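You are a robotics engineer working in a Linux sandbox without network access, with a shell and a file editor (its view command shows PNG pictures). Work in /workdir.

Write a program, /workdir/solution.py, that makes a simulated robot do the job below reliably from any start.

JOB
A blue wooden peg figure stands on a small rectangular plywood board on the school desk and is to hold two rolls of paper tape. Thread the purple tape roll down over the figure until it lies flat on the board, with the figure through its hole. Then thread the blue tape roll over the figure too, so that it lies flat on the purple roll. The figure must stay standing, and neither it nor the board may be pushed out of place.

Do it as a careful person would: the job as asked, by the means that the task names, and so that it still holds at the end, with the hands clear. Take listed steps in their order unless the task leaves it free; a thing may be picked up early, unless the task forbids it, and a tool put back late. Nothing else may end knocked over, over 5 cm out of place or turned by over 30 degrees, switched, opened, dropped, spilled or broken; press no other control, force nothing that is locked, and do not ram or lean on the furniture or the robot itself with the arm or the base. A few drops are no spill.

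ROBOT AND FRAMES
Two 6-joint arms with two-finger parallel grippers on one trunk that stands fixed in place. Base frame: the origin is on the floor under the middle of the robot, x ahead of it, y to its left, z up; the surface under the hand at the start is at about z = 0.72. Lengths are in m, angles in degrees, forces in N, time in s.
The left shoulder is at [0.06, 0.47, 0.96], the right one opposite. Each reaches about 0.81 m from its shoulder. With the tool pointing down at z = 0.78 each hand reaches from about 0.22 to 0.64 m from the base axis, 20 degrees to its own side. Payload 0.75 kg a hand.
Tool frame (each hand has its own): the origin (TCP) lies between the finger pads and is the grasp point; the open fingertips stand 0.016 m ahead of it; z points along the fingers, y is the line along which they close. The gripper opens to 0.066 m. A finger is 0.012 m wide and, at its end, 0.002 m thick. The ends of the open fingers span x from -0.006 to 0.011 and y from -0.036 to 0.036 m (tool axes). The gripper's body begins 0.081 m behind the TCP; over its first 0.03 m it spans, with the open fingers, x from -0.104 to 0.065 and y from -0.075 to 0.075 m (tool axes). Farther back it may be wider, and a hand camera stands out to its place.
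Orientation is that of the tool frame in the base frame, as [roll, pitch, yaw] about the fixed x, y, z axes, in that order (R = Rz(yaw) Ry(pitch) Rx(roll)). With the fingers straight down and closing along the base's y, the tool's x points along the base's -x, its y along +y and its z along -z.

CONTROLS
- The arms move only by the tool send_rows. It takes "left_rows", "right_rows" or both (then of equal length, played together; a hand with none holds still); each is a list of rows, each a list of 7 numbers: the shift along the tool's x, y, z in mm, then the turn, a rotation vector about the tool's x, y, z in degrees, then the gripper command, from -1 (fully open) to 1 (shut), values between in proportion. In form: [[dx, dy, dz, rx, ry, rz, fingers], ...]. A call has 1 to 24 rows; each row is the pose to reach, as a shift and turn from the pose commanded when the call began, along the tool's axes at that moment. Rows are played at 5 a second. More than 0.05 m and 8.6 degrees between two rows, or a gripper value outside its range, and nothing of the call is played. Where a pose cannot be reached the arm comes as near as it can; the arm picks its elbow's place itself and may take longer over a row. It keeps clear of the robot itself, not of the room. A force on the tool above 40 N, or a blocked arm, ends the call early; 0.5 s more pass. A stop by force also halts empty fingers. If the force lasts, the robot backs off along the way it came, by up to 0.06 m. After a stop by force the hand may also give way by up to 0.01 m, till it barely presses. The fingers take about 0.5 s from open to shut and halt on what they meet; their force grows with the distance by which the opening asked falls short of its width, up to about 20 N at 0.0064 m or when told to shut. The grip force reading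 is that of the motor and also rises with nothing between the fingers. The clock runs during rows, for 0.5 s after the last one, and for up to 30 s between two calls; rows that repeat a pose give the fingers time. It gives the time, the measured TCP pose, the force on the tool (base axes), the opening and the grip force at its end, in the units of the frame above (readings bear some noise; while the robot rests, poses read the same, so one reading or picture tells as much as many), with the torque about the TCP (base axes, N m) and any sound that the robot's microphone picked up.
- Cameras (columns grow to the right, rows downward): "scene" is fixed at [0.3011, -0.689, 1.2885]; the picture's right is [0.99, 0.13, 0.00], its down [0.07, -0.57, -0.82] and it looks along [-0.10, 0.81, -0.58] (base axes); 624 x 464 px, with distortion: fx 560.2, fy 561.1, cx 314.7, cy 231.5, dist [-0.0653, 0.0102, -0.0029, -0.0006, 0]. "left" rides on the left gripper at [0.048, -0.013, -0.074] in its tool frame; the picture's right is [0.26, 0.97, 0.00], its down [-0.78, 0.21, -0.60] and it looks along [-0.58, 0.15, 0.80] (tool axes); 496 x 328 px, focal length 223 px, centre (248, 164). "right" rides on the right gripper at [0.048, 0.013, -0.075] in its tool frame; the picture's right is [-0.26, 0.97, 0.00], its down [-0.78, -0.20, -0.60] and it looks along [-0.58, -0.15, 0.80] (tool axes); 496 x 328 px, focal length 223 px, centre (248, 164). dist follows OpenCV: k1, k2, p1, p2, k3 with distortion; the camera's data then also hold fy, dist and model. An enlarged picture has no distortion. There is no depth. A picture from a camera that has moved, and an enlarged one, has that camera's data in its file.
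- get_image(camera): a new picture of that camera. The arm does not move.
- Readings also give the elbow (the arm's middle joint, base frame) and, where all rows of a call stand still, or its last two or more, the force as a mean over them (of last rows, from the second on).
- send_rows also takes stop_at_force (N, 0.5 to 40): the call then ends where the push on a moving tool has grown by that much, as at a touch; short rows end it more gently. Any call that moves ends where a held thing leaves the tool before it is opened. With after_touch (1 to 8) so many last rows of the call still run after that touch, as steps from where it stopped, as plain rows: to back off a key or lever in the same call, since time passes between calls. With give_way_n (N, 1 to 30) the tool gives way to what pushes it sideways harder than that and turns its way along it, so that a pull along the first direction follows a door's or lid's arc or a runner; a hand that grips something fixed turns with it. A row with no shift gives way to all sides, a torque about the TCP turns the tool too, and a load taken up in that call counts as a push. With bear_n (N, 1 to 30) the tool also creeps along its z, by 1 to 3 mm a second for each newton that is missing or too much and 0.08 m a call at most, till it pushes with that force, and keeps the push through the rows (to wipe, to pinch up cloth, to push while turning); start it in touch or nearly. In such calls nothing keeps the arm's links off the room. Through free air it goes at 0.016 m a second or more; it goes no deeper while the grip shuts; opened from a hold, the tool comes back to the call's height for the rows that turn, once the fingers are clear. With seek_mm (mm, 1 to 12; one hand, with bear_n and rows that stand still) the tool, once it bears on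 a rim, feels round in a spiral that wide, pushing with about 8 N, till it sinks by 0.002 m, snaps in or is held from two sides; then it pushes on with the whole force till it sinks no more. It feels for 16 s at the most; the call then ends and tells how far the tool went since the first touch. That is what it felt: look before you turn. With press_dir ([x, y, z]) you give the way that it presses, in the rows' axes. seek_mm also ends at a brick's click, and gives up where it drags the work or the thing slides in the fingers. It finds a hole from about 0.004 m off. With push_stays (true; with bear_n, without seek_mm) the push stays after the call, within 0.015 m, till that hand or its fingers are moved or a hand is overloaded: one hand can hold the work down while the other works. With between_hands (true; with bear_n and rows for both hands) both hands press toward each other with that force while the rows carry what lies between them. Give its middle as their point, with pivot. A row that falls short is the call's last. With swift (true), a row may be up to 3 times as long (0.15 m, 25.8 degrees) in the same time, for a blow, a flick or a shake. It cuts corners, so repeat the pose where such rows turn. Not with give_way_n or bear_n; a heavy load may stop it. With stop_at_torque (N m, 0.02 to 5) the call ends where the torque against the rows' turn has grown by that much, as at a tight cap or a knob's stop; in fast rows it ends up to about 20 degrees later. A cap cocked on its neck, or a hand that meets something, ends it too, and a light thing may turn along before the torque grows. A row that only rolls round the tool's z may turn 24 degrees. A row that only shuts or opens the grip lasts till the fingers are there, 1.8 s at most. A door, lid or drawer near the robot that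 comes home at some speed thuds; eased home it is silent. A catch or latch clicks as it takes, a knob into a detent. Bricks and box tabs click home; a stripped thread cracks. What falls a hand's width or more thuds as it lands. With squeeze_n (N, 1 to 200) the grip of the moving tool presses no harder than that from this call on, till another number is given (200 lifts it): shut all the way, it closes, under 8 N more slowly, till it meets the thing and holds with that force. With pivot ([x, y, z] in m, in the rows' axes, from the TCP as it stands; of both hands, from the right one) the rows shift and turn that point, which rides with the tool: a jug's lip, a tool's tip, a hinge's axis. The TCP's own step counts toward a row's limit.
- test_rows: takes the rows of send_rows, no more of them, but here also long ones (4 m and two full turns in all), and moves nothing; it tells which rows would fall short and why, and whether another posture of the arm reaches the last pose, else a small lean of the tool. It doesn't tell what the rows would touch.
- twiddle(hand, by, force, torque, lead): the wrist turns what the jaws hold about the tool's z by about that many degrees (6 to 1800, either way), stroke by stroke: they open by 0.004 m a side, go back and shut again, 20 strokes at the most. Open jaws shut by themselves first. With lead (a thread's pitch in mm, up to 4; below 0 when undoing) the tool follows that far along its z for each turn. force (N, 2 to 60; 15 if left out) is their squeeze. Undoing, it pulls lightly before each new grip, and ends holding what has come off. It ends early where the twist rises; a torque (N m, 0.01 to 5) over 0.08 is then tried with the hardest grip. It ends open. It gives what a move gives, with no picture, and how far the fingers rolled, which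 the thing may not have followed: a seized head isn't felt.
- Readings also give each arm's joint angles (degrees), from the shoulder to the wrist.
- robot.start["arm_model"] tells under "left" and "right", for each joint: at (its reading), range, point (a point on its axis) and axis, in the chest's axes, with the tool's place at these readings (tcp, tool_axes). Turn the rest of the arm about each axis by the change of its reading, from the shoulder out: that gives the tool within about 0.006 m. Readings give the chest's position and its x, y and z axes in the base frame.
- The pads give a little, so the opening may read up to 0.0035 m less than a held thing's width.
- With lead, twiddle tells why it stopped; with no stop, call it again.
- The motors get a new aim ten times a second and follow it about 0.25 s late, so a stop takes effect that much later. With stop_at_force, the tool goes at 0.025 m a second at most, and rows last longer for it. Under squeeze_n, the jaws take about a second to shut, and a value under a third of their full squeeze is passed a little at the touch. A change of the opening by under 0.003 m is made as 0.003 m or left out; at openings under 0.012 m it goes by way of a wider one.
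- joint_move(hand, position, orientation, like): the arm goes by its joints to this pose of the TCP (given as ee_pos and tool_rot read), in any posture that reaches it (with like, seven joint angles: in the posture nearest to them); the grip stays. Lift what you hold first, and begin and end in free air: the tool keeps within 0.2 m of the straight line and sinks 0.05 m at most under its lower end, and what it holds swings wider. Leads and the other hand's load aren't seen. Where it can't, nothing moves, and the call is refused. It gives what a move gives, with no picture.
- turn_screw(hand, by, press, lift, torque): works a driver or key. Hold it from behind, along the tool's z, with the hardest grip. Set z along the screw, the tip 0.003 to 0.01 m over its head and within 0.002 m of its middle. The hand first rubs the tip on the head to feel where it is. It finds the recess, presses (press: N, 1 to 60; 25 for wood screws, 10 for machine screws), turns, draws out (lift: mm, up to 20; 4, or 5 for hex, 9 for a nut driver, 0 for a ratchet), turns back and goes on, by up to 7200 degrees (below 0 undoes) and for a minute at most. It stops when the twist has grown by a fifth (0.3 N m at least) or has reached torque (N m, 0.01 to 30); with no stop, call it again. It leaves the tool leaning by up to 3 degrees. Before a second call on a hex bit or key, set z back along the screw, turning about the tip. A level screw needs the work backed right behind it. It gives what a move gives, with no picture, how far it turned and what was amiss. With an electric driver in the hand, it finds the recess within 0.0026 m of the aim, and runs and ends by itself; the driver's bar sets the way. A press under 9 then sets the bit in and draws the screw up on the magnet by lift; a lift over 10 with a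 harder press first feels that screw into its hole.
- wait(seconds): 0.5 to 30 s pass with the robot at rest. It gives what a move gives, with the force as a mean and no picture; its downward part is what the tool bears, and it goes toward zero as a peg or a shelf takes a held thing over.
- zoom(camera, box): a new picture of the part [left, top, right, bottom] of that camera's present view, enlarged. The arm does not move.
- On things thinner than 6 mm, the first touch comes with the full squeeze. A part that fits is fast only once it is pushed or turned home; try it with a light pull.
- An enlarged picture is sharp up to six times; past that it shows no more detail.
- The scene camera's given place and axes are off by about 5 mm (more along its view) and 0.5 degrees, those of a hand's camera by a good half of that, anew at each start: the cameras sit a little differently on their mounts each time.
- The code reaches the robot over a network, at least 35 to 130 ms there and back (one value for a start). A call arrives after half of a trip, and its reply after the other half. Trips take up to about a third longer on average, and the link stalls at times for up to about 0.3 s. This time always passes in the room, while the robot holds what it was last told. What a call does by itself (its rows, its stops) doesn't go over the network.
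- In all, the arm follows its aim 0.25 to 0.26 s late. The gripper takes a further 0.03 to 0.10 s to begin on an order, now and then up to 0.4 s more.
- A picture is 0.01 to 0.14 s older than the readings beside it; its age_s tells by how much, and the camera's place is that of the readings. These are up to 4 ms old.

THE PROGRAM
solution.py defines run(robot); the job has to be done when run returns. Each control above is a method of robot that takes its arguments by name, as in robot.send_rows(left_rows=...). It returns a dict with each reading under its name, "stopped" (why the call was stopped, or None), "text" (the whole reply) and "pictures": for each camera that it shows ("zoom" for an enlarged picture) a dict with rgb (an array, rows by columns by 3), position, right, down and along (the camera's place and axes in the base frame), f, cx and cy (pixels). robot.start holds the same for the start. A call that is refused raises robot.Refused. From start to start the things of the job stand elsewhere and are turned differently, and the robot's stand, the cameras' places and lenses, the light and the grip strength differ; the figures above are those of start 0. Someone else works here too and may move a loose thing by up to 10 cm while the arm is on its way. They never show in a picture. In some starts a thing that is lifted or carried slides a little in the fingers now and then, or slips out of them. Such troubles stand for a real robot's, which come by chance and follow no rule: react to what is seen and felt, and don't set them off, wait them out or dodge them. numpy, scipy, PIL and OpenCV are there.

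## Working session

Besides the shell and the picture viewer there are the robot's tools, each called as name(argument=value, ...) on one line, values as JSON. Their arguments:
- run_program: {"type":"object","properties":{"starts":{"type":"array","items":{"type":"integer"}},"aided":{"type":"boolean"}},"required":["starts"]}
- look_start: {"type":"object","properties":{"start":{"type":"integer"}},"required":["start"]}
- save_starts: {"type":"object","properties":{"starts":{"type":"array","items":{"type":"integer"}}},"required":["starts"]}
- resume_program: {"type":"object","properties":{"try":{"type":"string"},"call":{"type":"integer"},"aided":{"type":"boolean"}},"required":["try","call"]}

Start 0 reads:
time: 0.0
left_ee_pos: [0.287, 0.0428, 1.0507]
left_tool_rot: [179.4, -0.4, 179.9]
left_ft_force: [0.4, -0.5, 0.5]
left_ft_torque: [0.05, 0.02, 0.01]
left_finger_gap: 0.066
left_grip_force: 0.1
left_joint angles: [62.0, 27.3, 0.0, 52.8, 0.0, 100.6, 61.9]
left_elbow: [0.149, 0.3021, 1.199]
right_ee_pos: [0.3978, -0.2514, 0.9738]
right_tool_rot: [-179.7, -0.4, -179.9]
right_ft_force: [0.0, -0.4, -0.6]
right_ft_torque: [0.04, -0.02, 0.0]
right_finger_gap: 0.066
right_grip_force: 0.2
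right_joint angles: [32.9, 10.4, 0.0, 93.2, 0.0, 76.9, 32.7]
right_elbow: [0.155, -0.4091, 1.244]
chest position: [0.0, 0.0, 0.9599]
chest axes: [[1.0, 0.0, 0.0], [0.0, 1.0, 0.0], [0.0, 0.0, 1.0]]
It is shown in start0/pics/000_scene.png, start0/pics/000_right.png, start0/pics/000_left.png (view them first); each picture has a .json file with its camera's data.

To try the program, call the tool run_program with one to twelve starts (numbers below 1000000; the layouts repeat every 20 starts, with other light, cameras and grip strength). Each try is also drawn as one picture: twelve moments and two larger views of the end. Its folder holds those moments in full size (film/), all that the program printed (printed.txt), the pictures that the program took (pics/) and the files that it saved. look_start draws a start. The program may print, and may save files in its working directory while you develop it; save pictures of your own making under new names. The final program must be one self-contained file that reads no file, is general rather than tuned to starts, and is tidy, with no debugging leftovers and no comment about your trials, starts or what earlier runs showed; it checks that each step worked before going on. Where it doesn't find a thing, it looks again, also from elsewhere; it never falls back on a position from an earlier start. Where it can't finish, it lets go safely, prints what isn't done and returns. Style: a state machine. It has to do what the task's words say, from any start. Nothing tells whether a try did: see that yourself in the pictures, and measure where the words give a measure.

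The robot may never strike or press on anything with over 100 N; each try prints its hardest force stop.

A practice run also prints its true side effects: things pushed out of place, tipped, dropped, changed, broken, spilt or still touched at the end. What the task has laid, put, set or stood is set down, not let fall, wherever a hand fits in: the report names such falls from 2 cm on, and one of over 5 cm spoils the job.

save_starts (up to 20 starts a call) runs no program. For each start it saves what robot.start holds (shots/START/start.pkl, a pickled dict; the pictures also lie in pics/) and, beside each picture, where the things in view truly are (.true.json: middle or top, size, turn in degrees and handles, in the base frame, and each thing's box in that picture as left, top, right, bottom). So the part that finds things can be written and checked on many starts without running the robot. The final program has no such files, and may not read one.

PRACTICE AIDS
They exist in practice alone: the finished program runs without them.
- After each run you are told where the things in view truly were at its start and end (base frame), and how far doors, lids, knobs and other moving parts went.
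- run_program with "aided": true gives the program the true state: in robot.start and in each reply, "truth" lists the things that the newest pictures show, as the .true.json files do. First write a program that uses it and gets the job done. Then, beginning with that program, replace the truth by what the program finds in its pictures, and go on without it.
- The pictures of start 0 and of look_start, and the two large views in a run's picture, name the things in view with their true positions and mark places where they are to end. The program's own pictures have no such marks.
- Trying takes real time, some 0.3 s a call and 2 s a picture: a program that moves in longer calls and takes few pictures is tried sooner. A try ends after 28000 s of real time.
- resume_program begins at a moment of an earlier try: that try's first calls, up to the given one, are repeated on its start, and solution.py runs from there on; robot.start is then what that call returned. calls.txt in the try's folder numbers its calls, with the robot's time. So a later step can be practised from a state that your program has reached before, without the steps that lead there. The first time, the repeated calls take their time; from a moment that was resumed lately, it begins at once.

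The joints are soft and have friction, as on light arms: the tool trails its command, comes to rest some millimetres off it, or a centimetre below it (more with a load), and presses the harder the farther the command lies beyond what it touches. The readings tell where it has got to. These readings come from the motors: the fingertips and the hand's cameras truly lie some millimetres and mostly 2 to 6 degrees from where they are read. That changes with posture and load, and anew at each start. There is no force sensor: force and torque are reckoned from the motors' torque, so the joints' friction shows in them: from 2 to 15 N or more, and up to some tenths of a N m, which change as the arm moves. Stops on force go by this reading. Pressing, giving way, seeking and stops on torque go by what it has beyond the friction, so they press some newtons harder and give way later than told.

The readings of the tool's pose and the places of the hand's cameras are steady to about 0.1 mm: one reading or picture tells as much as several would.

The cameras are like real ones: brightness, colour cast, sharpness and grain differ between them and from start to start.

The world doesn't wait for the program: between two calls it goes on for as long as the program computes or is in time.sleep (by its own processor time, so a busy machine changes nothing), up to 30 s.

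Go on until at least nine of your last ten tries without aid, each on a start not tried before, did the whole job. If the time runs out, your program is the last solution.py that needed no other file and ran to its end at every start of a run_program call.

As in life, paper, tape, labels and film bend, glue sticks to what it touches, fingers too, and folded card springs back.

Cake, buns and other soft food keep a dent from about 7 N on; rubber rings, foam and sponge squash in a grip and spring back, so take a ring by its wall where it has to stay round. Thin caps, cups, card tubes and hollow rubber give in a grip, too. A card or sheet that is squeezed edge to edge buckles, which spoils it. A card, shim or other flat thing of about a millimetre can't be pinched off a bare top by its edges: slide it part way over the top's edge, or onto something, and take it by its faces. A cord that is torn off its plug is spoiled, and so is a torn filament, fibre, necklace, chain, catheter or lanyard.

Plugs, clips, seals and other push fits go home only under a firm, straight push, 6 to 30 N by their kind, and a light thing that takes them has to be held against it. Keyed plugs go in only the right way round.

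```bash
cd /workdir; ls -R . | head -50; cat start0/pics/*.json; nproc; python -V
```

```text
.:
pics
start0

./pics:

./start0:
pics

./start0/pics:
000_left.json
000_left.png
000_right.json
000_right.png
000_scene.json
000_scene.png
{"position": [0.2398, 0.0308, 1.1256], "right": [-0.2546, 0.9669, 0.0112], "down": [0.7794, 0.1984, 0.5942], "along": [0.5723, 0.1601, -0.8042], "f": 222.7, "cx": 248.0, "cy": 164.0, "age_s": 0.053}{"position": [0.3495, -0.2388, 1.0484], "right": [0.2535, 0.9673, -0.0083], "down": [0.7805, -0.1994, 0.5926], "along": [0.5715, -0.1568, -0.8054], "f": 222.7, "cx": 248.0, "cy": 164.0, "age_s": 0.019}{"position": [0.3011, -0.689, 1.2885], "right": [0.9921, 0.1254, 0.0], "down": [0.0724, -0.5726, -0.8167], "along": [-0.1024, 0.8102, -0.5771], "f": 560.2, "cx": 314.7, "cy": 231.5, "fy": 561.1, "dist": [-0.0653, 0.0102, -0.0029, -0.0006, 0], "model": "radial", "age_s": 0.074}2
Python 3.13.15
```

View /workdir/start0/pics/000_scene.png

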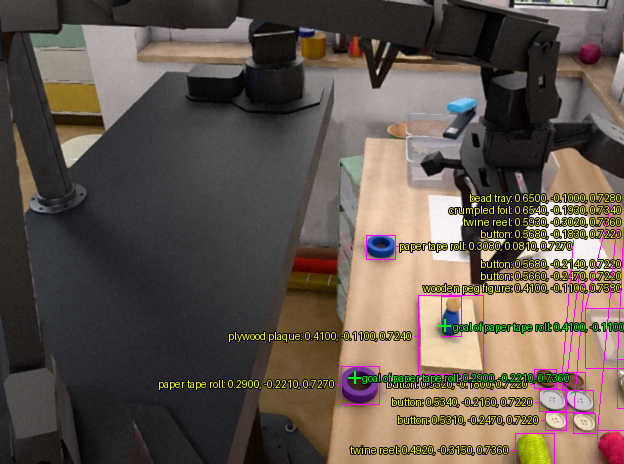

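View /workdir/start0/pics/000_right.png

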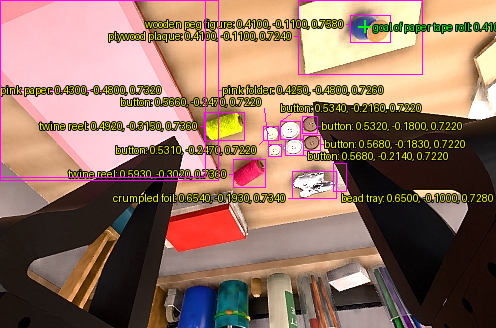

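View /workdir/start0/pics/000_left.png

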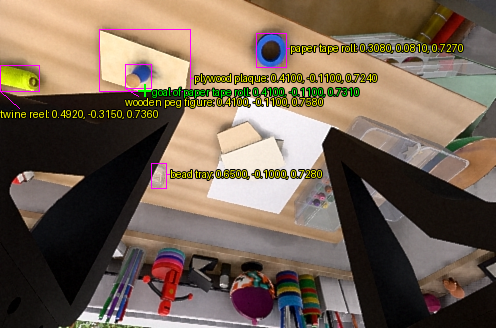

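save_starts(starts=[0,1,2,3,4,5,6,7,8,9,10,11,12,13,14,15,16,17,18,19])

```text
shots/0: start.pkl, pics/000_scene.true.json, pics/000_right.true.json, pics/000_left.true.json
shots/1: start.pkl, pics/000_scene.true.json, pics/000_right.true.json, pics/000_left.true.json
shots/2: start.pkl, pics/000_scene.true.json, pics/000_right.true.json, pics/000_left.true.json
shots/3: start.pkl, pics/000_scene.true.json, pics/000_right.true.json, pics/000_left.true.json
shots/4: start.pkl, pics/000_scene.true.json, pics/000_right.true.json, pics/000_left.true.json
shots/5: start.pkl, pics/000_scene.true.json, pics/000_right.true.json, pics/000_left.true.json
shots/6: start.pkl, pics/000_scene.true.json, pics/000_right.true.json, pics/000_left.true.json
shots/7: start.pkl, pics/000_scene.true.json, pics/000_right.true.json, pics/000_left.true.json
shots/8: start.pkl, pics/000_scene.true.json, pics/000_right.true.json, pics/000_left.true.json
shots/9: start.pkl, pics/000_scene.true.json, pics/000_right.true.json, pics/000_left.true.json
shots/10: start.pkl, pics/000_scene.true.json, pics/000_right.true.json, pics/000_left.true.json
shots/11: start.pkl, pics/000_scene.true.json, pics/000_right.true.json, pics/000_left.true.json
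shots/12: start.pkl, pics/000_scene.true.json, pics/000_right.true.json, pics/000_left.true.json
shots/13: start.pkl, pics/000_scene.true.json, pics/000_right.true.json, pics/000_left.true.json
shots/14: start.pkl, pics/000_scene.true.json, pics/000_right.true.json, pics/000_left.true.json
shots/15: start.pkl, pics/000_scene.true.json, pics/000_right.true.json, pics/000_left.true.json
shots/16: start.pkl, pics/000_scene.true.json, pics/000_right.true.json, pics/000_left.true.json
shots/17: start.pkl, pics/000_scene.true.json, pics/000_right.true.json, pics/000_left.true.json
shots/18: start.pkl, pics/000_scene.true.json, pics/000_right.true.json, pics/000_left.true.json
shots/19: start.pkl, pics/000_scene.true.json, pics/000_right.true.json, pics/000_left.true.json
```

```bash
cd /workdir; ls shots/0 shots/0/pics; cat shots/0/pics/000_scene.true.json; echo; python -c "
import pickle,numpy as np
s=pickle.load(open('shots/0/start.pkl','rb'))
for k,v in s.items():
    if k=='pictures':
        for c,p in v.items(): print(c,{a:(b if a!='rgb' else b.shape) for a,b in p.items()})
    else: print(k,':',v)
"
```

```text
shots/0:
pics
start.pkl

shots/0/pics:
000_left.json
000_left.png
000_left.true.json
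000_right.json
000_right.png
000_right.true.json
000_scene.json
000_scene.png
000_scene.true.json
{"time_s": 0.0, "things": [{"name": "paper tape roll", "centre": [0.29, -0.221, 0.727], "size": [0.048, 0.048, 0.015], "yaw": -46.0, "tilt": 0, "foot_top_z": [0.72, 0.735], "box": [341, 366, 379, 404]}, {"name": "plywood plaque", "centre": [0.41, -0.11, 0.724], "size": [0.14, 0.08, 0.008], "yaw": -90.0, "tilt": 0, "foot_top_z": [0.72, 0.728], "box": [418, 295, 483, 374]}, {"name": "paper tape roll", "centre": [0.308, 0.081, 0.727], "size": [0.048, 0.048, 0.015], "yaw": -22.0, "tilt": 0, "foot_top_z": [0.72, 0.735], "box": [366, 235, 395, 259]}, {"name": "wooden peg figure", "centre": [0.41, -0.11, 0.758], "size": [0.026, 0.026, 0.061], "yaw": -90.0, "tilt": 0, "foot_top_z": [0.728, 0.788], "box": [441, 296, 461, 336]}, {"name": "twine reel", "centre": [0.492, -0.315, 0.736], "size": [0.06, 0.034, 0.032], "yaw": -86.0, "tilt": 0, "foot_top_z": [0.72, 0.752], "box": [515, 433, 554, 469]}, {"name": "button", "centre": [0.531, -0.247, 0.722], "size": [0.024, 0.023, 0.004], "yaw": -72.0, "tilt": 0, "foot_top_z": [0.72, 0.724], "box": [545, 412, 566, 430]}, {"name": "button", "centre": [0.534, -0.216, 0.722], "size": [0.032, 0.03, 0.004], "yaw": -99.0, "tilt": 0, "foot_top_z": [0.72, 0.724], "box": [539, 389, 566, 411]}, {"name": "button", "centre": [0.532, -0.18, 0.722], "size": [0.028, 0.027, 0.004], "yaw": -96.0, "tilt": 0, "foot_top_z": [0.72, 0.724], "box": [534, 369, 556, 388]}, {"name": "button", "centre": [0.566, -0.247, 0.722], "size": [0.024, 0.023, 0.004], "yaw": -90.0, "tilt": 0, "foot_top_z": [0.72, 0.724], "box": [573, 413, 595, 433]}, {"name": "button", "centre": [0.568, -0.214, 0.722], "size": [0.032, 0.03, 0.004], "yaw": -93.0, "tilt": 0, "foot_top_z": [0.72, 0.724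], "box": [565, 390, 593, 412]}, {"name": "button", "centre": [0.568, -0.183, 0.722], "size": [0.028, 0.027, 0.004], "yaw": -76.0, "tilt": 0, "foot_top_z": [0.72, 0.724], "box": [562, 372, 585, 390]}, {"name": "twine reel", "centre": [0.593, -0.302, 0.736], "size": [0.06, 0.034, 0.032], "yaw": -65.0, "tilt": 0, "foot_top_z": [0.72, 0.752], "box": [597, 430, 636, 467]}, {"name": "pink paper", "centre": [0.43, -0.48, 0.732], "corners": [[0.572, -0.578, 0.732], [0.568, -0.378, 0.732], [0.288, -0.382, 0.732], [0.292, -0.582, 0.732]], "top_z": 0.733, "own_corners": [[0.288, -0.382, 0.732], [0.292, -0.582, 0.732], [0.572, -0.578, 0.732], [0.568, -0.378, 0.732]], "lies_open": 1.0}, {"name": "pink folder", "centre": [0.425, -0.48, 0.726], "size": [0.235, 0.31, 0.012], "yaw": -88.0, "tilt": 0, "foot_top_z": [0.72, 0.732]}, {"name": "crumpled foil", "centre": [0.654, -0.193, 0.734], "size": [0.085, 0.07, 0.04], "yaw": -87.0, "tilt": 21, "foot_top_z": [0.698, 0.77], "box": [617, 359, 637, 408]}, {"name": "bead tray", "centre": [0.65, -0.1, 0.728], "size": [0.1, 0.07, 0.016], "yaw": -90.0, "tilt": 0, "foot_top_z": [0.72, 0.736], "box": [585, 308, 638, 368]}]}
stopped : None
text : time: 0.0
left_ee_pos: [0.287, 0.0428, 1.0507]
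left_tool_rot: [179.4, -0.4, 179.9]
left_ft_force: [0.4, -0.5, 0.5]
left_ft_torque: [0.05, 0.02, 0.01]
left_finger_gap: 0.066
left_grip_force: 0.1
left_joint angles: [62.0, 27.3, 0.0, 52.8, 0.0, 100.6, 61.9]
left_elbow: [0.149, 0.3021, 1.199]
right_ee_pos: [0.3978, -0.2514, 0.9738]
right_tool_rot: [-179.7, -0.4, -179.9]
right_ft_force: [0.0, -0.4, -0.6]
right_ft_torque: [0.04, -0.02, 0.0]
right_finger_gap: 0.066
right_grip_force: 0.2
right_joint angles: [32.9, 10.4, 0.0, 93.2, 0.0, 76.9, 32.7]
right_elbow: [0.155, -0.4091, 1.244]
chest position: [0.0, 0.0, 0.9599]
chest axes: [[1.0, 0.0, 0.0], [0.0, 1.0, 0.0], [0.0, 0.0, 1.0]]
time : 0.0
left_ee_pos : [0.287, 0.0428, 1.0507]
left_tool_rot : [179.4, -0.4, 179.9]
left_ft_force : [0.4, -0.5, 0.5]
left_ft_torque : [0.05, 0.02, 0.01]
left_finger_gap : 0.066
left_grip_force : 0.1
left_joint angles : [62.0, 27.3, 0.0, 52.8, 0.0, 100.6, 61.9]
left_elbow : [0.149, 0.3021, 1.199]
right_ee_pos : [0.3978, -0.2514, 0.9738]
right_tool_rot : [-179.7, -0.4, -179.9]
right_ft_force : [0.0, -0.4, -0.6]
right_ft_torque : [0.04, -0.02, 0.0]
right_finger_gap : 0.066
right_grip_force : 0.2
right_joint angles : [32.9, 10.4, 0.0, 93.2, 0.0, 76.9, 32.7]
right_elbow : [0.155, -0.4091, 1.244]
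chest position : [0.0, 0.0, 0.9599]
chest axes : [[1.0, 0.0, 0.0], [0.0, 1.0, 0.0], [0.0, 0.0, 1.0]]
scene {'position': array([ 0.3011, -0.689 ,  1.2885]), 'right': array([0.9921, 0.1254, 0.    ]), 'down': array([ 0.0724, -0.5726, -0.8167]), 'along': array([-0.1024,  0.8102, -0.5771]), 'f': 560.2, 'cx': 314.7, 'cy': 231.5, 'fy': 561.1, 'dist': array([-0.0653,  0.0102, -0.0029, -0.0006,  0.    ]), 'model': 'radial', 'age_s': 0.074, 'rgb': (464, 624, 3)}
right {'position': array([ 0.3495, -0.2388,  1.0484]), 'right': array([ 0.2535,  0.9673, -0.0083]), 'down': array([ 0.7805, -0.1994,  0.5926]), 'along': array([ 0.5715, -0.1568, -0.8054]), 'f': 222.7, 'cx': 248.0, 'cy': 164.0, 'age_s': 0.019, 'rgb': (328, 496, 3)}
left {'position': array([0.2398, 0.0308, 1.1256]), 'right': array([-0.2546,  0.9669,  0.0112]), 'down': array([0.7794, 0.1984, 0.5942]), 'along': array([ 0.5723,  0.1601, -0.8042]), 'f': 222.7, 'cx': 248.0, 'cy': 164.0, 'age_s': 0.053, 'rgb': (328, 496, 3)}
arm_model : {'left': {'at': [61.99, 27.32, 0.0, 52.84, 0.05, 100.6, 61.86], 'range': [[-175.0, 175.0], [-104.0, 70.0], [0.0, 0.0], [2.0, 178.0], [-175.0, 175.0], [-105.0, 126.0], [-175.0, 175.0]], 'point': [[0.06, 0.47, -0.048], [0.06, 0.47, 0.0], [0.06, 0.47, 0.0], [0.1495, 0.3017, 0.2392], [0.242, 0.1278, 0.2734], [0.2883, 0.0408, 0.2905], [0.2876, 0.0419, 0.1858]], 'axis': [[0.0, 0.0, -1.0], [0.8829, 0.4696, 0.0], [0.0, 0.0, 0.0], [0.8829, 0.4696, 0.0], [-0.4626, 0.8699, -0.171], [0.883, 0.4694, -0.0008], [0.0069, -0.0113, 0.9999]], 'slides': [False, False, False, False, False, False, False], 'tcp': [0.287, 0.043, 0.0908], 'tool_axes': [[-1.0, 0.0017, 0.0062], [0.0017, 0.9999, 0.0113], [-0.0061, 0.0113, -0.9999]]}, 'right': {'at': [32.92, 10.4, 0.0, 93.24, -0.04, 76.93, 32.75], 'range': [[-175.0, 175.0], [-104.0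, 70.0], [0.0, 0.0], [2.0, 178.0], [-175.0, 175.0], [-105.0, 126.0], [-175.0, 175.0]], 'point': [[0.06, -0.47, -0.0481], [0.06, -0.47, 0.0], [0.06, -0.47, 0.0], [0.1546, -0.4087, 0.2843], [0.3178, -0.3031, 0.2371], [0.3994, -0.2503, 0.2136], [0.3985, -0.2509, 0.1088]], 'axis': [[0.0, 0.0, 1.0], [-0.5435, 0.8394, 0.0], [0.0, 0.0, 0.0], [-0.5435, 0.8394, 0.0], [0.8157, 0.5281, -0.2359], [-0.5436, 0.8393, -0.0008], [-0.0079, -0.006, -1.0]], 'slides': [False, False, False, False, False, False, False], 'tcp': [0.3978, -0.2515, 0.0138], 'tool_axes': [[-1.0, -0.0024, 0.0072], [-0.0024, 1.0, -0.006], [-0.0071, -0.006, -1.0]]}}
```

```bash
cd /workdir; cat > ov.py <<'E'
import pickle,json,numpy as np,cv2
ims=[]
for i in range(20):
    s=pickle.load(open(f'shots/{i}/start.pkl','rb'))
    T={}
    for c in ['scene','left','right']:
        for t in json.load(open(f'shots/{i}/pics/000_{c}.true.json'))['things']:
            T[(t['name'],tuple(t['centre']))]=t
    print(i,'L',s['left_ee_pos'],'R',s['right_ee_pos'],'cam',s['pictures']['scene']['position'],s['pictures']['scene']['f'], s['chest position'], s['arm_model']['left']['point'][1])
    for t in T.values():
        if t['name'] in('paper tape roll','plywood plaque','wooden peg figure'): print('    ',t['name'],t['centre'],t['size'],t['yaw'],t['foot_top_z'],t.get('box'))
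    print('     others:',sorted(set(t['name'] for t in T.values())-{'paper tape roll','plywood plaque','wooden peg figure'}))
    im=s['pictures']['scene']['rgb'].copy()
    cv2.putText(im,str(i),(5,30),0,1,(255,255,0),2)
    ims.append(im)
for k in range(0,20,6):
    g=ims[k:k+6]
    while len(g)<6:g.append(np.zeros_like(g[0]))
    cv2.imwrite(f'pics/ov{k}.png',np.vstack([np.hstack(g[:3]),np.hstack(g[3:])])[...,::-1])
E
python ov.py
```

```text
0 L [0.287, 0.0428, 1.0507] R [0.3978, -0.2514, 0.9738] cam [ 0.3011 -0.689   1.2885] 560.2 [0.0, 0.0, 0.9599] [0.06, 0.47, 0.0]
     paper tape roll [0.29, -0.221, 0.727] [0.048, 0.048, 0.015] -46.0 [0.72, 0.735] None
     plywood plaque [0.41, -0.11, 0.724] [0.14, 0.08, 0.008] -90.0 [0.72, 0.728] [298, 0, 422, 74]
     paper tape roll [0.308, 0.081, 0.727] [0.048, 0.048, 0.015] -22.0 [0.72, 0.735] None
     wooden peg figure [0.41, -0.11, 0.758] [0.026, 0.026, 0.061] -90.0 [0.728, 0.788] [350, 15, 390, 42]
     others: ['bead tray', 'button', 'crumpled foil', 'pink folder', 'pink paper', 'twine reel']
1 L [0.3359, 0.1127, 1.045] R [0.3189, -0.1542, 1.0692] cam [ 0.7228 -0.5641  1.3159] 504.5 [0.0, -0.0, 0.9599] [0.06, 0.47, 0.0]
     paper tape roll [0.467, -0.232, 0.727] [0.048, 0.048, 0.015] -71.0 [0.72, 0.735] [222, 111, 246, 135]
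     plywood plaque [0.51, -0.06, 0.724] [0.14, 0.08, 0.008] -90.0 [0.72, 0.728] [283, 96, 356, 146]
     paper tape roll [0.419, 0.163, 0.727] [0.048, 0.048, 0.015] 173.0 [0.72, 0.735] [436, 29, 476, 63]
     wooden peg figure [0.51, -0.06, 0.758] [0.026, 0.026, 0.061] -90.0 [0.728, 0.788] [315, 119, 329, 142]
     others: ['plywood offcut', 'twine reel']
2 L [0.3535, 0.0072, 0.9585] R [0.3372, -0.342, 1.0451] cam [-0.1862 -0.5387  1.3416] 581.5 [-0.0002, 0.0001, 0.9602] [0.06, 0.47, 0.0]
     paper tape roll [0.294, -0.22, 0.727] [0.048, 0.048, 0.015] -30.0 [0.72, 0.735] [306, 0, 342, 25]
     plywood plaque [0.41, -0.11, 0.724] [0.14, 0.08, 0.008] -90.0 [0.72, 0.728] [351, 26, 448, 101]
     paper tape roll [0.298, -0.016, 0.727] [0.048, 0.048, 0.015] 6.0 [0.72, 0.735] None
     wooden peg figure [0.41, -0.11, 0.758] [0.026, 0.026, 0.061] -90.0 [0.728, 0.788] [391, 59, 426, 79]
     others: ['button', 'drawing paper', 'pink folder', 'pink paper', 'plywood offcut', 'twine reel']
3 L [0.3521, 0.0396, 0.9989] R [0.4097, -0.3263, 1.0156] cam [-0.162  -0.4628  1.3698] 581.5 [-0.0, -0.0, 0.96] [0.06, 0.47, 0.0]
     paper tape roll [0.532, -0.223, 0.727] [0.048, 0.048, 0.015] -15.0 [0.72, 0.735] [315, 82, 345, 114]
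     plywood plaque [0.46, -0.11, 0.724] [0.14, 0.08, 0.008] -90.0 [0.72, 0.728] [355, 0, 470, 71]
     paper tape roll [0.352, 0.029, 0.727] [0.048, 0.048, 0.015] -4.0 [0.72, 0.735] None
     wooden peg figure [0.46, -0.11, 0.758] [0.026, 0.026, 0.061] -90.0 [0.728, 0.788] [403, 16, 447, 40]
     others: ['button', 'lamp shade', 'pink folder', 'pink paper', 'plywood offcut', 'twine reel']
4 L [0.3482, 0.0623, 0.9767] R [0.4246, -0.3732, 1.0335] cam [0.7741 0.2486 1.393 ] 581.5 [0.0, -0.0, 0.9601] [0.06, 0.47, 0.0]
     paper tape roll [0.394, -0.268, 0.727] [0.048, 0.048, 0.015] 55.0 [0.72, 0.735] [301, 0, 327, 6]
     plywood plaque [0.46, -0.11, 0.724] [0.14, 0.08, 0.008] -90.0 [0.72, 0.728] [373, 0, 485, 53]
     paper tape roll [0.395, 0.067, 0.727] [0.048, 0.048, 0.015] -103.0 [0.72, 0.735] None
     wooden peg figure [0.46, -0.11, 0.758] [0.026, 0.026, 0.061] -90.0 [0.728, 0.788] [423, 1, 469, 25]
     others: ['button', 'drawing paper', 'pink folder', 'pink paper', 'plywood offcut', 'twine reel']
5 L [0.2813, 0.0706, 1.0567] R [0.3665, -0.2661, 1.024] cam [0.7396 0.1379 1.4791] 581.5 [0.0, -0.0, 0.9601] [0.06, 0.47, 0.0]
     paper tape roll [0.345, -0.234, 0.727] [0.048, 0.048, 0.015] 81.0 [0.72, 0.735] [246, 0, 281, 41]
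     plywood plaque [0.46, -0.06, 0.724] [0.14, 0.08, 0.008] -90.0 [0.72, 0.728] [339, 26, 440, 93]
     paper tape roll [0.337, 0.122, 0.727] [0.048, 0.048, 0.015] -82.0 [0.72, 0.735] None
     wooden peg figure [0.46, -0.06, 0.758] [0.026, 0.026, 0.061] -90.0 [0.728, 0.788] [380, 62, 415, 85]
     others: ['button', 'pink folder', 'pink paper', 'plywood offcut', 'twine reel']
6 L [0.2833, 0.0639, 1.0534] R [0.3172, -0.1574, 1.0529] cam [ 0.8227 -0.0162  1.4274] 574.1 [-0.0, -0.0001, 0.9598] [0.06, 0.47, 0.0]
     paper tape roll [0.362, -0.232, 0.727] [0.048, 0.048, 0.015] 91.0 [0.72, 0.735] [208, 62, 236, 93]
     plywood plaque [0.46, -0.06, 0.724] [0.14, 0.08, 0.008] -90.0 [0.72, 0.728] [287, 68, 370, 130]
     paper tape roll [0.409, 0.153, 0.727] [0.048, 0.048, 0.015] -77.0 [0.72, 0.735] [449, 12, 495, 50]
     wooden peg figure [0.46, -0.06, 0.758] [0.026, 0.026, 0.061] -90.0 [0.728, 0.788] None
     others: ['button', 'lamp shade', 'pink paper', 'plywood offcut', 'twine reel']
7 L [0.3492, 0.0585, 1.0145] R [0.3139, -0.1638, 1.0494] cam [ 0.798  -0.2274  1.5065] 567.2 [0.0, -0.0001, 0.96] [0.06, 0.47, 0.0]
     paper tape roll [0.51, -0.227, 0.727] [0.048, 0.048, 0.015] -126.0 [0.72, 0.735] [237, 148, 260, 171]
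     plywood plaque [0.51, -0.11, 0.724] [0.14, 0.08, 0.008] -90.0 [0.72, 0.728] [264, 119, 334, 168]
     paper tape roll [0.449, 0.076, 0.727] [0.048, 0.048, 0.015] -48.0 [0.72, 0.735] [384, 68, 419, 96]
     wooden peg figure [0.51, -0.11, 0.758] [0.026, 0.026, 0.061] -90.0 [0.728, 0.788] [297, 139, 315, 162]
     others: ['drawing paper', 'plywood offcut', 'twine reel']
8 L [0.369, 0.1982, 1.0411] R [0.33, -0.1286, 1.02] cam [0.8817 0.1503 1.3774] 581.5 [-0.0, 0.0001, 0.9599] [0.06, 0.47, 0.0]
     paper tape roll [0.384, -0.152, 0.727] [0.048, 0.048, 0.015] -123.0 [0.72, 0.735] [235, 65, 265, 98]
     plywood plaque [0.51, -0.01, 0.724] [0.14, 0.08, 0.008] -90.0 [0.72, 0.728] [299, 117, 337, 158]
     paper tape roll [0.438, 0.161, 0.727] [0.048, 0.048, 0.015] -86.0 [0.72, 0.735] [436, 57, 479, 93]
     wooden peg figure [0.51, -0.01, 0.758] [0.026, 0.026, 0.061] -90.0 [0.728, 0.788] None
     others: ['button', 'clear bead case lid', 'drawing paper', 'pink folder', 'pink paper', 'plywood offcut', 'twine reel']
9 L [0.3413, 0.0935, 1.0249] R [0.3666, -0.2016, 1.0116] cam [ 0.7198 -0.3032  1.4533] 516.7 [0.0001, 0.0, 0.9599] [0.06, 0.47, 0.0]
     paper tape roll [0.394, -0.222, 0.727] [0.048, 0.048, 0.015] 5.0 [0.72, 0.735] [205, 52, 238, 87]
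     plywood plaque [0.46, -0.06, 0.724] [0.14, 0.08, 0.008] -90.0 [0.72, 0.728] [284, 33, 378, 112]
     paper tape roll [0.36, 0.101, 0.727] [0.048, 0.048, 0.015] 133.0 [0.72, 0.735] None
     wooden peg figure [0.46, -0.06, 0.758] [0.026, 0.026, 0.061] -90.0 [0.728, 0.788] [325, 69, 353, 95]
     others: ['button', 'pink folder', 'pink paper', 'plywood offcut', 'twine reel']
10 L [0.3303, 0.1276, 1.0269] R [0.3196, -0.1525, 1.026] cam [ 0.7351 -0.1543  1.529 ] 506.7 [0.0001, 0.0001, 0.9601] [0.06, 0.47, 0.0]
     paper tape roll [0.471, -0.202, 0.727] [0.048, 0.048, 0.015] 44.0 [0.72, 0.735] [233, 122, 258, 148]
     plywood plaque [0.46, -0.01, 0.724] [0.14, 0.08, 0.008] -90.0 [0.72, 0.728] [309, 78, 399, 137]
     paper tape roll [0.345, 0.08, 0.727] [0.048, 0.048, 0.015] 134.0 [0.72, 0.735] [403, 0, 449, 41]
     wooden peg figure [0.46, -0.01, 0.758] [0.026, 0.026, 0.061] -90.0 [0.728, 0.788] None
     others: ['button', 'lamp shade', 'pink folder', 'pink paper', 'plywood offcut', 'twine reel']
11 L [0.3869, 0.1591, 0.9756] R [0.3274, -0.1363, 1.0499] cam [0.8104 0.3677 1.3325] 581.5 [0.0001, -0.0001, 0.9598] [0.06, 0.47, 0.0]
     paper tape roll [0.442, -0.119, 0.727] [0.048, 0.048, 0.015] -178.0 [0.72, 0.735] [256, 90, 283, 118]
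     plywood plaque [0.51, -0.01, 0.724] [0.14, 0.08, 0.008] -90.0 [0.72, 0.728] [292, 105, 334, 148]
     paper tape roll [0.424, 0.085, 0.727] [0.048, 0.048, 0.015] -90.0 [0.72, 0.735] [370, 49, 405, 82]
     wooden peg figure [0.51, -0.01, 0.758] [0.026, 0.026, 0.061] -90.0 [0.728, 0.788] [325, 122, 337, 142]
     others: ['button', 'clear bead case lid', 'clear box', 'drawing paper', 'plywood offcut', 'twine reel']
12 L [0.3388, 0.1034, 1.0089] R [0.3868, -0.1583, 0.9778] cam [ 0.7595 -0.2582  1.4741] 505.2 [-0.0001, -0.0001, 0.96] [0.06, 0.47, 0.0]
     paper tape roll [0.453, -0.199, 0.727] [0.048, 0.048, 0.015] 134.0 [0.72, 0.735] [216, 89, 249, 123]
     plywood plaque [0.46, -0.01, 0.724] [0.14, 0.08, 0.008] -90.0 [0.72, 0.728] [307, 22, 420, 112]
     paper tape roll [0.366, 0.115, 0.727] [0.048, 0.048, 0.015] 29.0 [0.72, 0.735] None
     wooden peg figure [0.46, -0.01, 0.758] [0.026, 0.026, 0.061] -90.0 [0.728, 0.788] [355, 64, 391, 84]
     others: ['button', 'pink folder', 'pink paper', 'plywood offcut', 'twine reel']
13 L [0.3489, 0.0619, 1.0236] R [0.4285, -0.3987, 1.015] cam [-0.2338 -0.4581  1.3479] 569.4 [-0.0, 0.0001, 0.9599] [0.06, 0.47, 0.0]
     paper tape roll [0.352, -0.267, 0.727] [0.048, 0.048, 0.015] 177.0 [0.72, 0.735] None
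     plywood plaque [0.46, -0.06, 0.724] [0.14, 0.08, 0.008] -90.0 [0.72, 0.728] [454, 0, 496, 40]
     paper tape roll [0.343, -0.02, 0.727] [0.048, 0.048, 0.015] -8.0 [0.72, 0.735] None
     wooden peg figure [0.46, -0.06, 0.758] [0.026, 0.026, 0.061] -90.0 [0.728, 0.788] None
     others: ['button', 'lamp arm', 'lamp boom', 'lamp shade', 'pink folder', 'pink paper', 'plywood offcut', 'twine reel']
14 L [0.328, 0.133, 1.0128] R [0.3314, -0.1246, 0.9845] cam [0.7291 0.4504 1.2674] 581.5 [0.0001, -0.0001, 0.9601] [0.06, 0.47, 0.0]
     paper tape roll [0.35, -0.122, 0.727] [0.048, 0.048, 0.015] 150.0 [0.72, 0.735] [241, 34, 277, 75]
     plywood plaque [0.46, -0.01, 0.724] [0.14, 0.08, 0.008] -90.0 [0.72, 0.728] [295, 75, 395, 141]
     paper tape roll [0.386, 0.114, 0.727] [0.048, 0.048, 0.015] 74.0 [0.72, 0.735] [421, 17, 472, 62]
     wooden peg figure [0.46, -0.01, 0.758] [0.026, 0.026, 0.061] -90.0 [0.728, 0.788] None
     others: ['button', 'pink folder', 'pink paper', 'plywood offcut', 'twine reel']
15 L [0.2791, 0.08, 1.0549] R [0.3877, -0.2574, 0.9978] cam [ 0.665  -0.5743  1.2996] 526.7 [0.0, -0.0001, 0.9602] [0.06, 0.47, 0.0]
     paper tape roll [0.364, -0.233, 0.727] [0.048, 0.048, 0.015] 52.0 [0.72, 0.735] [232, 0, 271, 32]
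     plywood plaque [0.46, -0.06, 0.724] [0.14, 0.08, 0.008] -90.0 [0.72, 0.728] [334, 0, 447, 89]
     paper tape roll [0.343, 0.146, 0.727] [0.048, 0.048, 0.015] -26.0 [0.72, 0.735] None
     wooden peg figure [0.46, -0.06, 0.758] [0.026, 0.026, 0.061] -90.0 [0.728, 0.788] [378, 41, 417, 68]
     others: ['button', 'crumpled foil', 'lamp shade', 'pink folder', 'pink paper', 'twine reel']
16 L [0.2893, 0.0171, 1.046] R [0.3278, -0.3871, 1.0462] cam [ 0.2847 -0.8102  1.2761] 579.4 [-0.0001, 0.0001, 0.96] [0.06, 0.47, 0.0]
     paper tape roll [0.304, -0.291, 0.727] [0.048, 0.048, 0.015] -138.0 [0.72, 0.735] [305, 0, 339, 14]
     plywood plaque [0.41, -0.11, 0.724] [0.14, 0.08, 0.008] -90.0 [0.72, 0.728] [396, 0, 496, 76]
     paper tape roll [0.31, 0.0, 0.727] [0.048, 0.048, 0.015] -54.0 [0.72, 0.735] None
     wooden peg figure [0.41, -0.11, 0.758] [0.026, 0.026, 0.061] -90.0 [0.728, 0.788] [444, 29, 489, 52]
     others: ['button', 'lamp arm', 'pink folder', 'pink paper', 'plywood offcut', 'twine reel']
17 L [0.3437, 0.0879, 1.0336] R [0.3389, -0.2879, 0.9745] cam [-0.1491 -0.5588  1.2608] 581.5 [-0.0001, 0.0, 0.96] [0.06, 0.47, 0.0]
     paper tape roll [0.311, -0.231, 0.727] [0.048, 0.048, 0.015] -74.0 [0.72, 0.735] [275, 0, 316, 18]
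     plywood plaque [0.41, -0.11, 0.724] [0.14, 0.08, 0.008] -90.0 [0.72, 0.728] [342, 1, 474, 97]
     paper tape roll [0.337, 0.088, 0.727] [0.048, 0.048, 0.015] 48.0 [0.72, 0.735] None
     wooden peg figure [0.41, -0.11, 0.758] [0.026, 0.026, 0.061] -90.0 [0.728, 0.788] [391, 47, 435, 77]
     others: ['button', 'pink folder', 'pink paper', 'plywood offcut', 'twine reel']
18 L [0.3504, 0.0502, 0.9807] R [0.3782, -0.2387, 1.0439] cam [ 0.8392 -0.5956  1.6723] 581.5 [0.0002, -0.0, 0.9601] [0.06, 0.47, 0.0]
     paper tape roll [0.335, -0.235, 0.727] [0.048, 0.048, 0.015] -174.0 [0.72, 0.735] [225, 0, 259, 22]
     plywood plaque [0.46, -0.06, 0.724] [0.14, 0.08, 0.008] -90.0 [0.72, 0.728] [318, 27, 414, 95]
     paper tape roll [0.345, 0.04, 0.727] [0.048, 0.048, 0.015] 60.0 [0.72, 0.735] None
     wooden peg figure [0.46, -0.06, 0.758] [0.026, 0.026, 0.061] -90.0 [0.728, 0.788] [357, 59, 386, 82]
     others: ['button', 'drawing paper', 'lamp shade', 'pink folder', 'pink paper', 'plywood offcut', 'twine reel']
19 L [0.3497, 0.0546, 0.9717] R [0.3455, -0.3362, 0.979] cam [ 0.742  -0.0957  1.4326] 570.6 [0.0, 0.0002, 0.9601] [0.06, 0.47, 0.0]
     paper tape roll [0.311, -0.164, 0.727] [0.048, 0.048, 0.015] 26.0 [0.72, 0.735] [380, 0, 414, 7]
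     plywood plaque [0.41, -0.11, 0.724] [0.14, 0.08, 0.008] -90.0 [0.72, 0.728] [373, 16, 496, 97]
     paper tape roll [0.281, -0.04, 0.727] [0.048, 0.048, 0.015] 91.0 [0.72, 0.735] None
     wooden peg figure [0.41, -0.11, 0.758] [0.026, 0.026, 0.061] -90.0 [0.728, 0.788] [425, 55, 475, 82]
     others: ['button', 'drawing paper', 'pink folder', 'pink paper', 'plywood offcut', 'twine reel']
```

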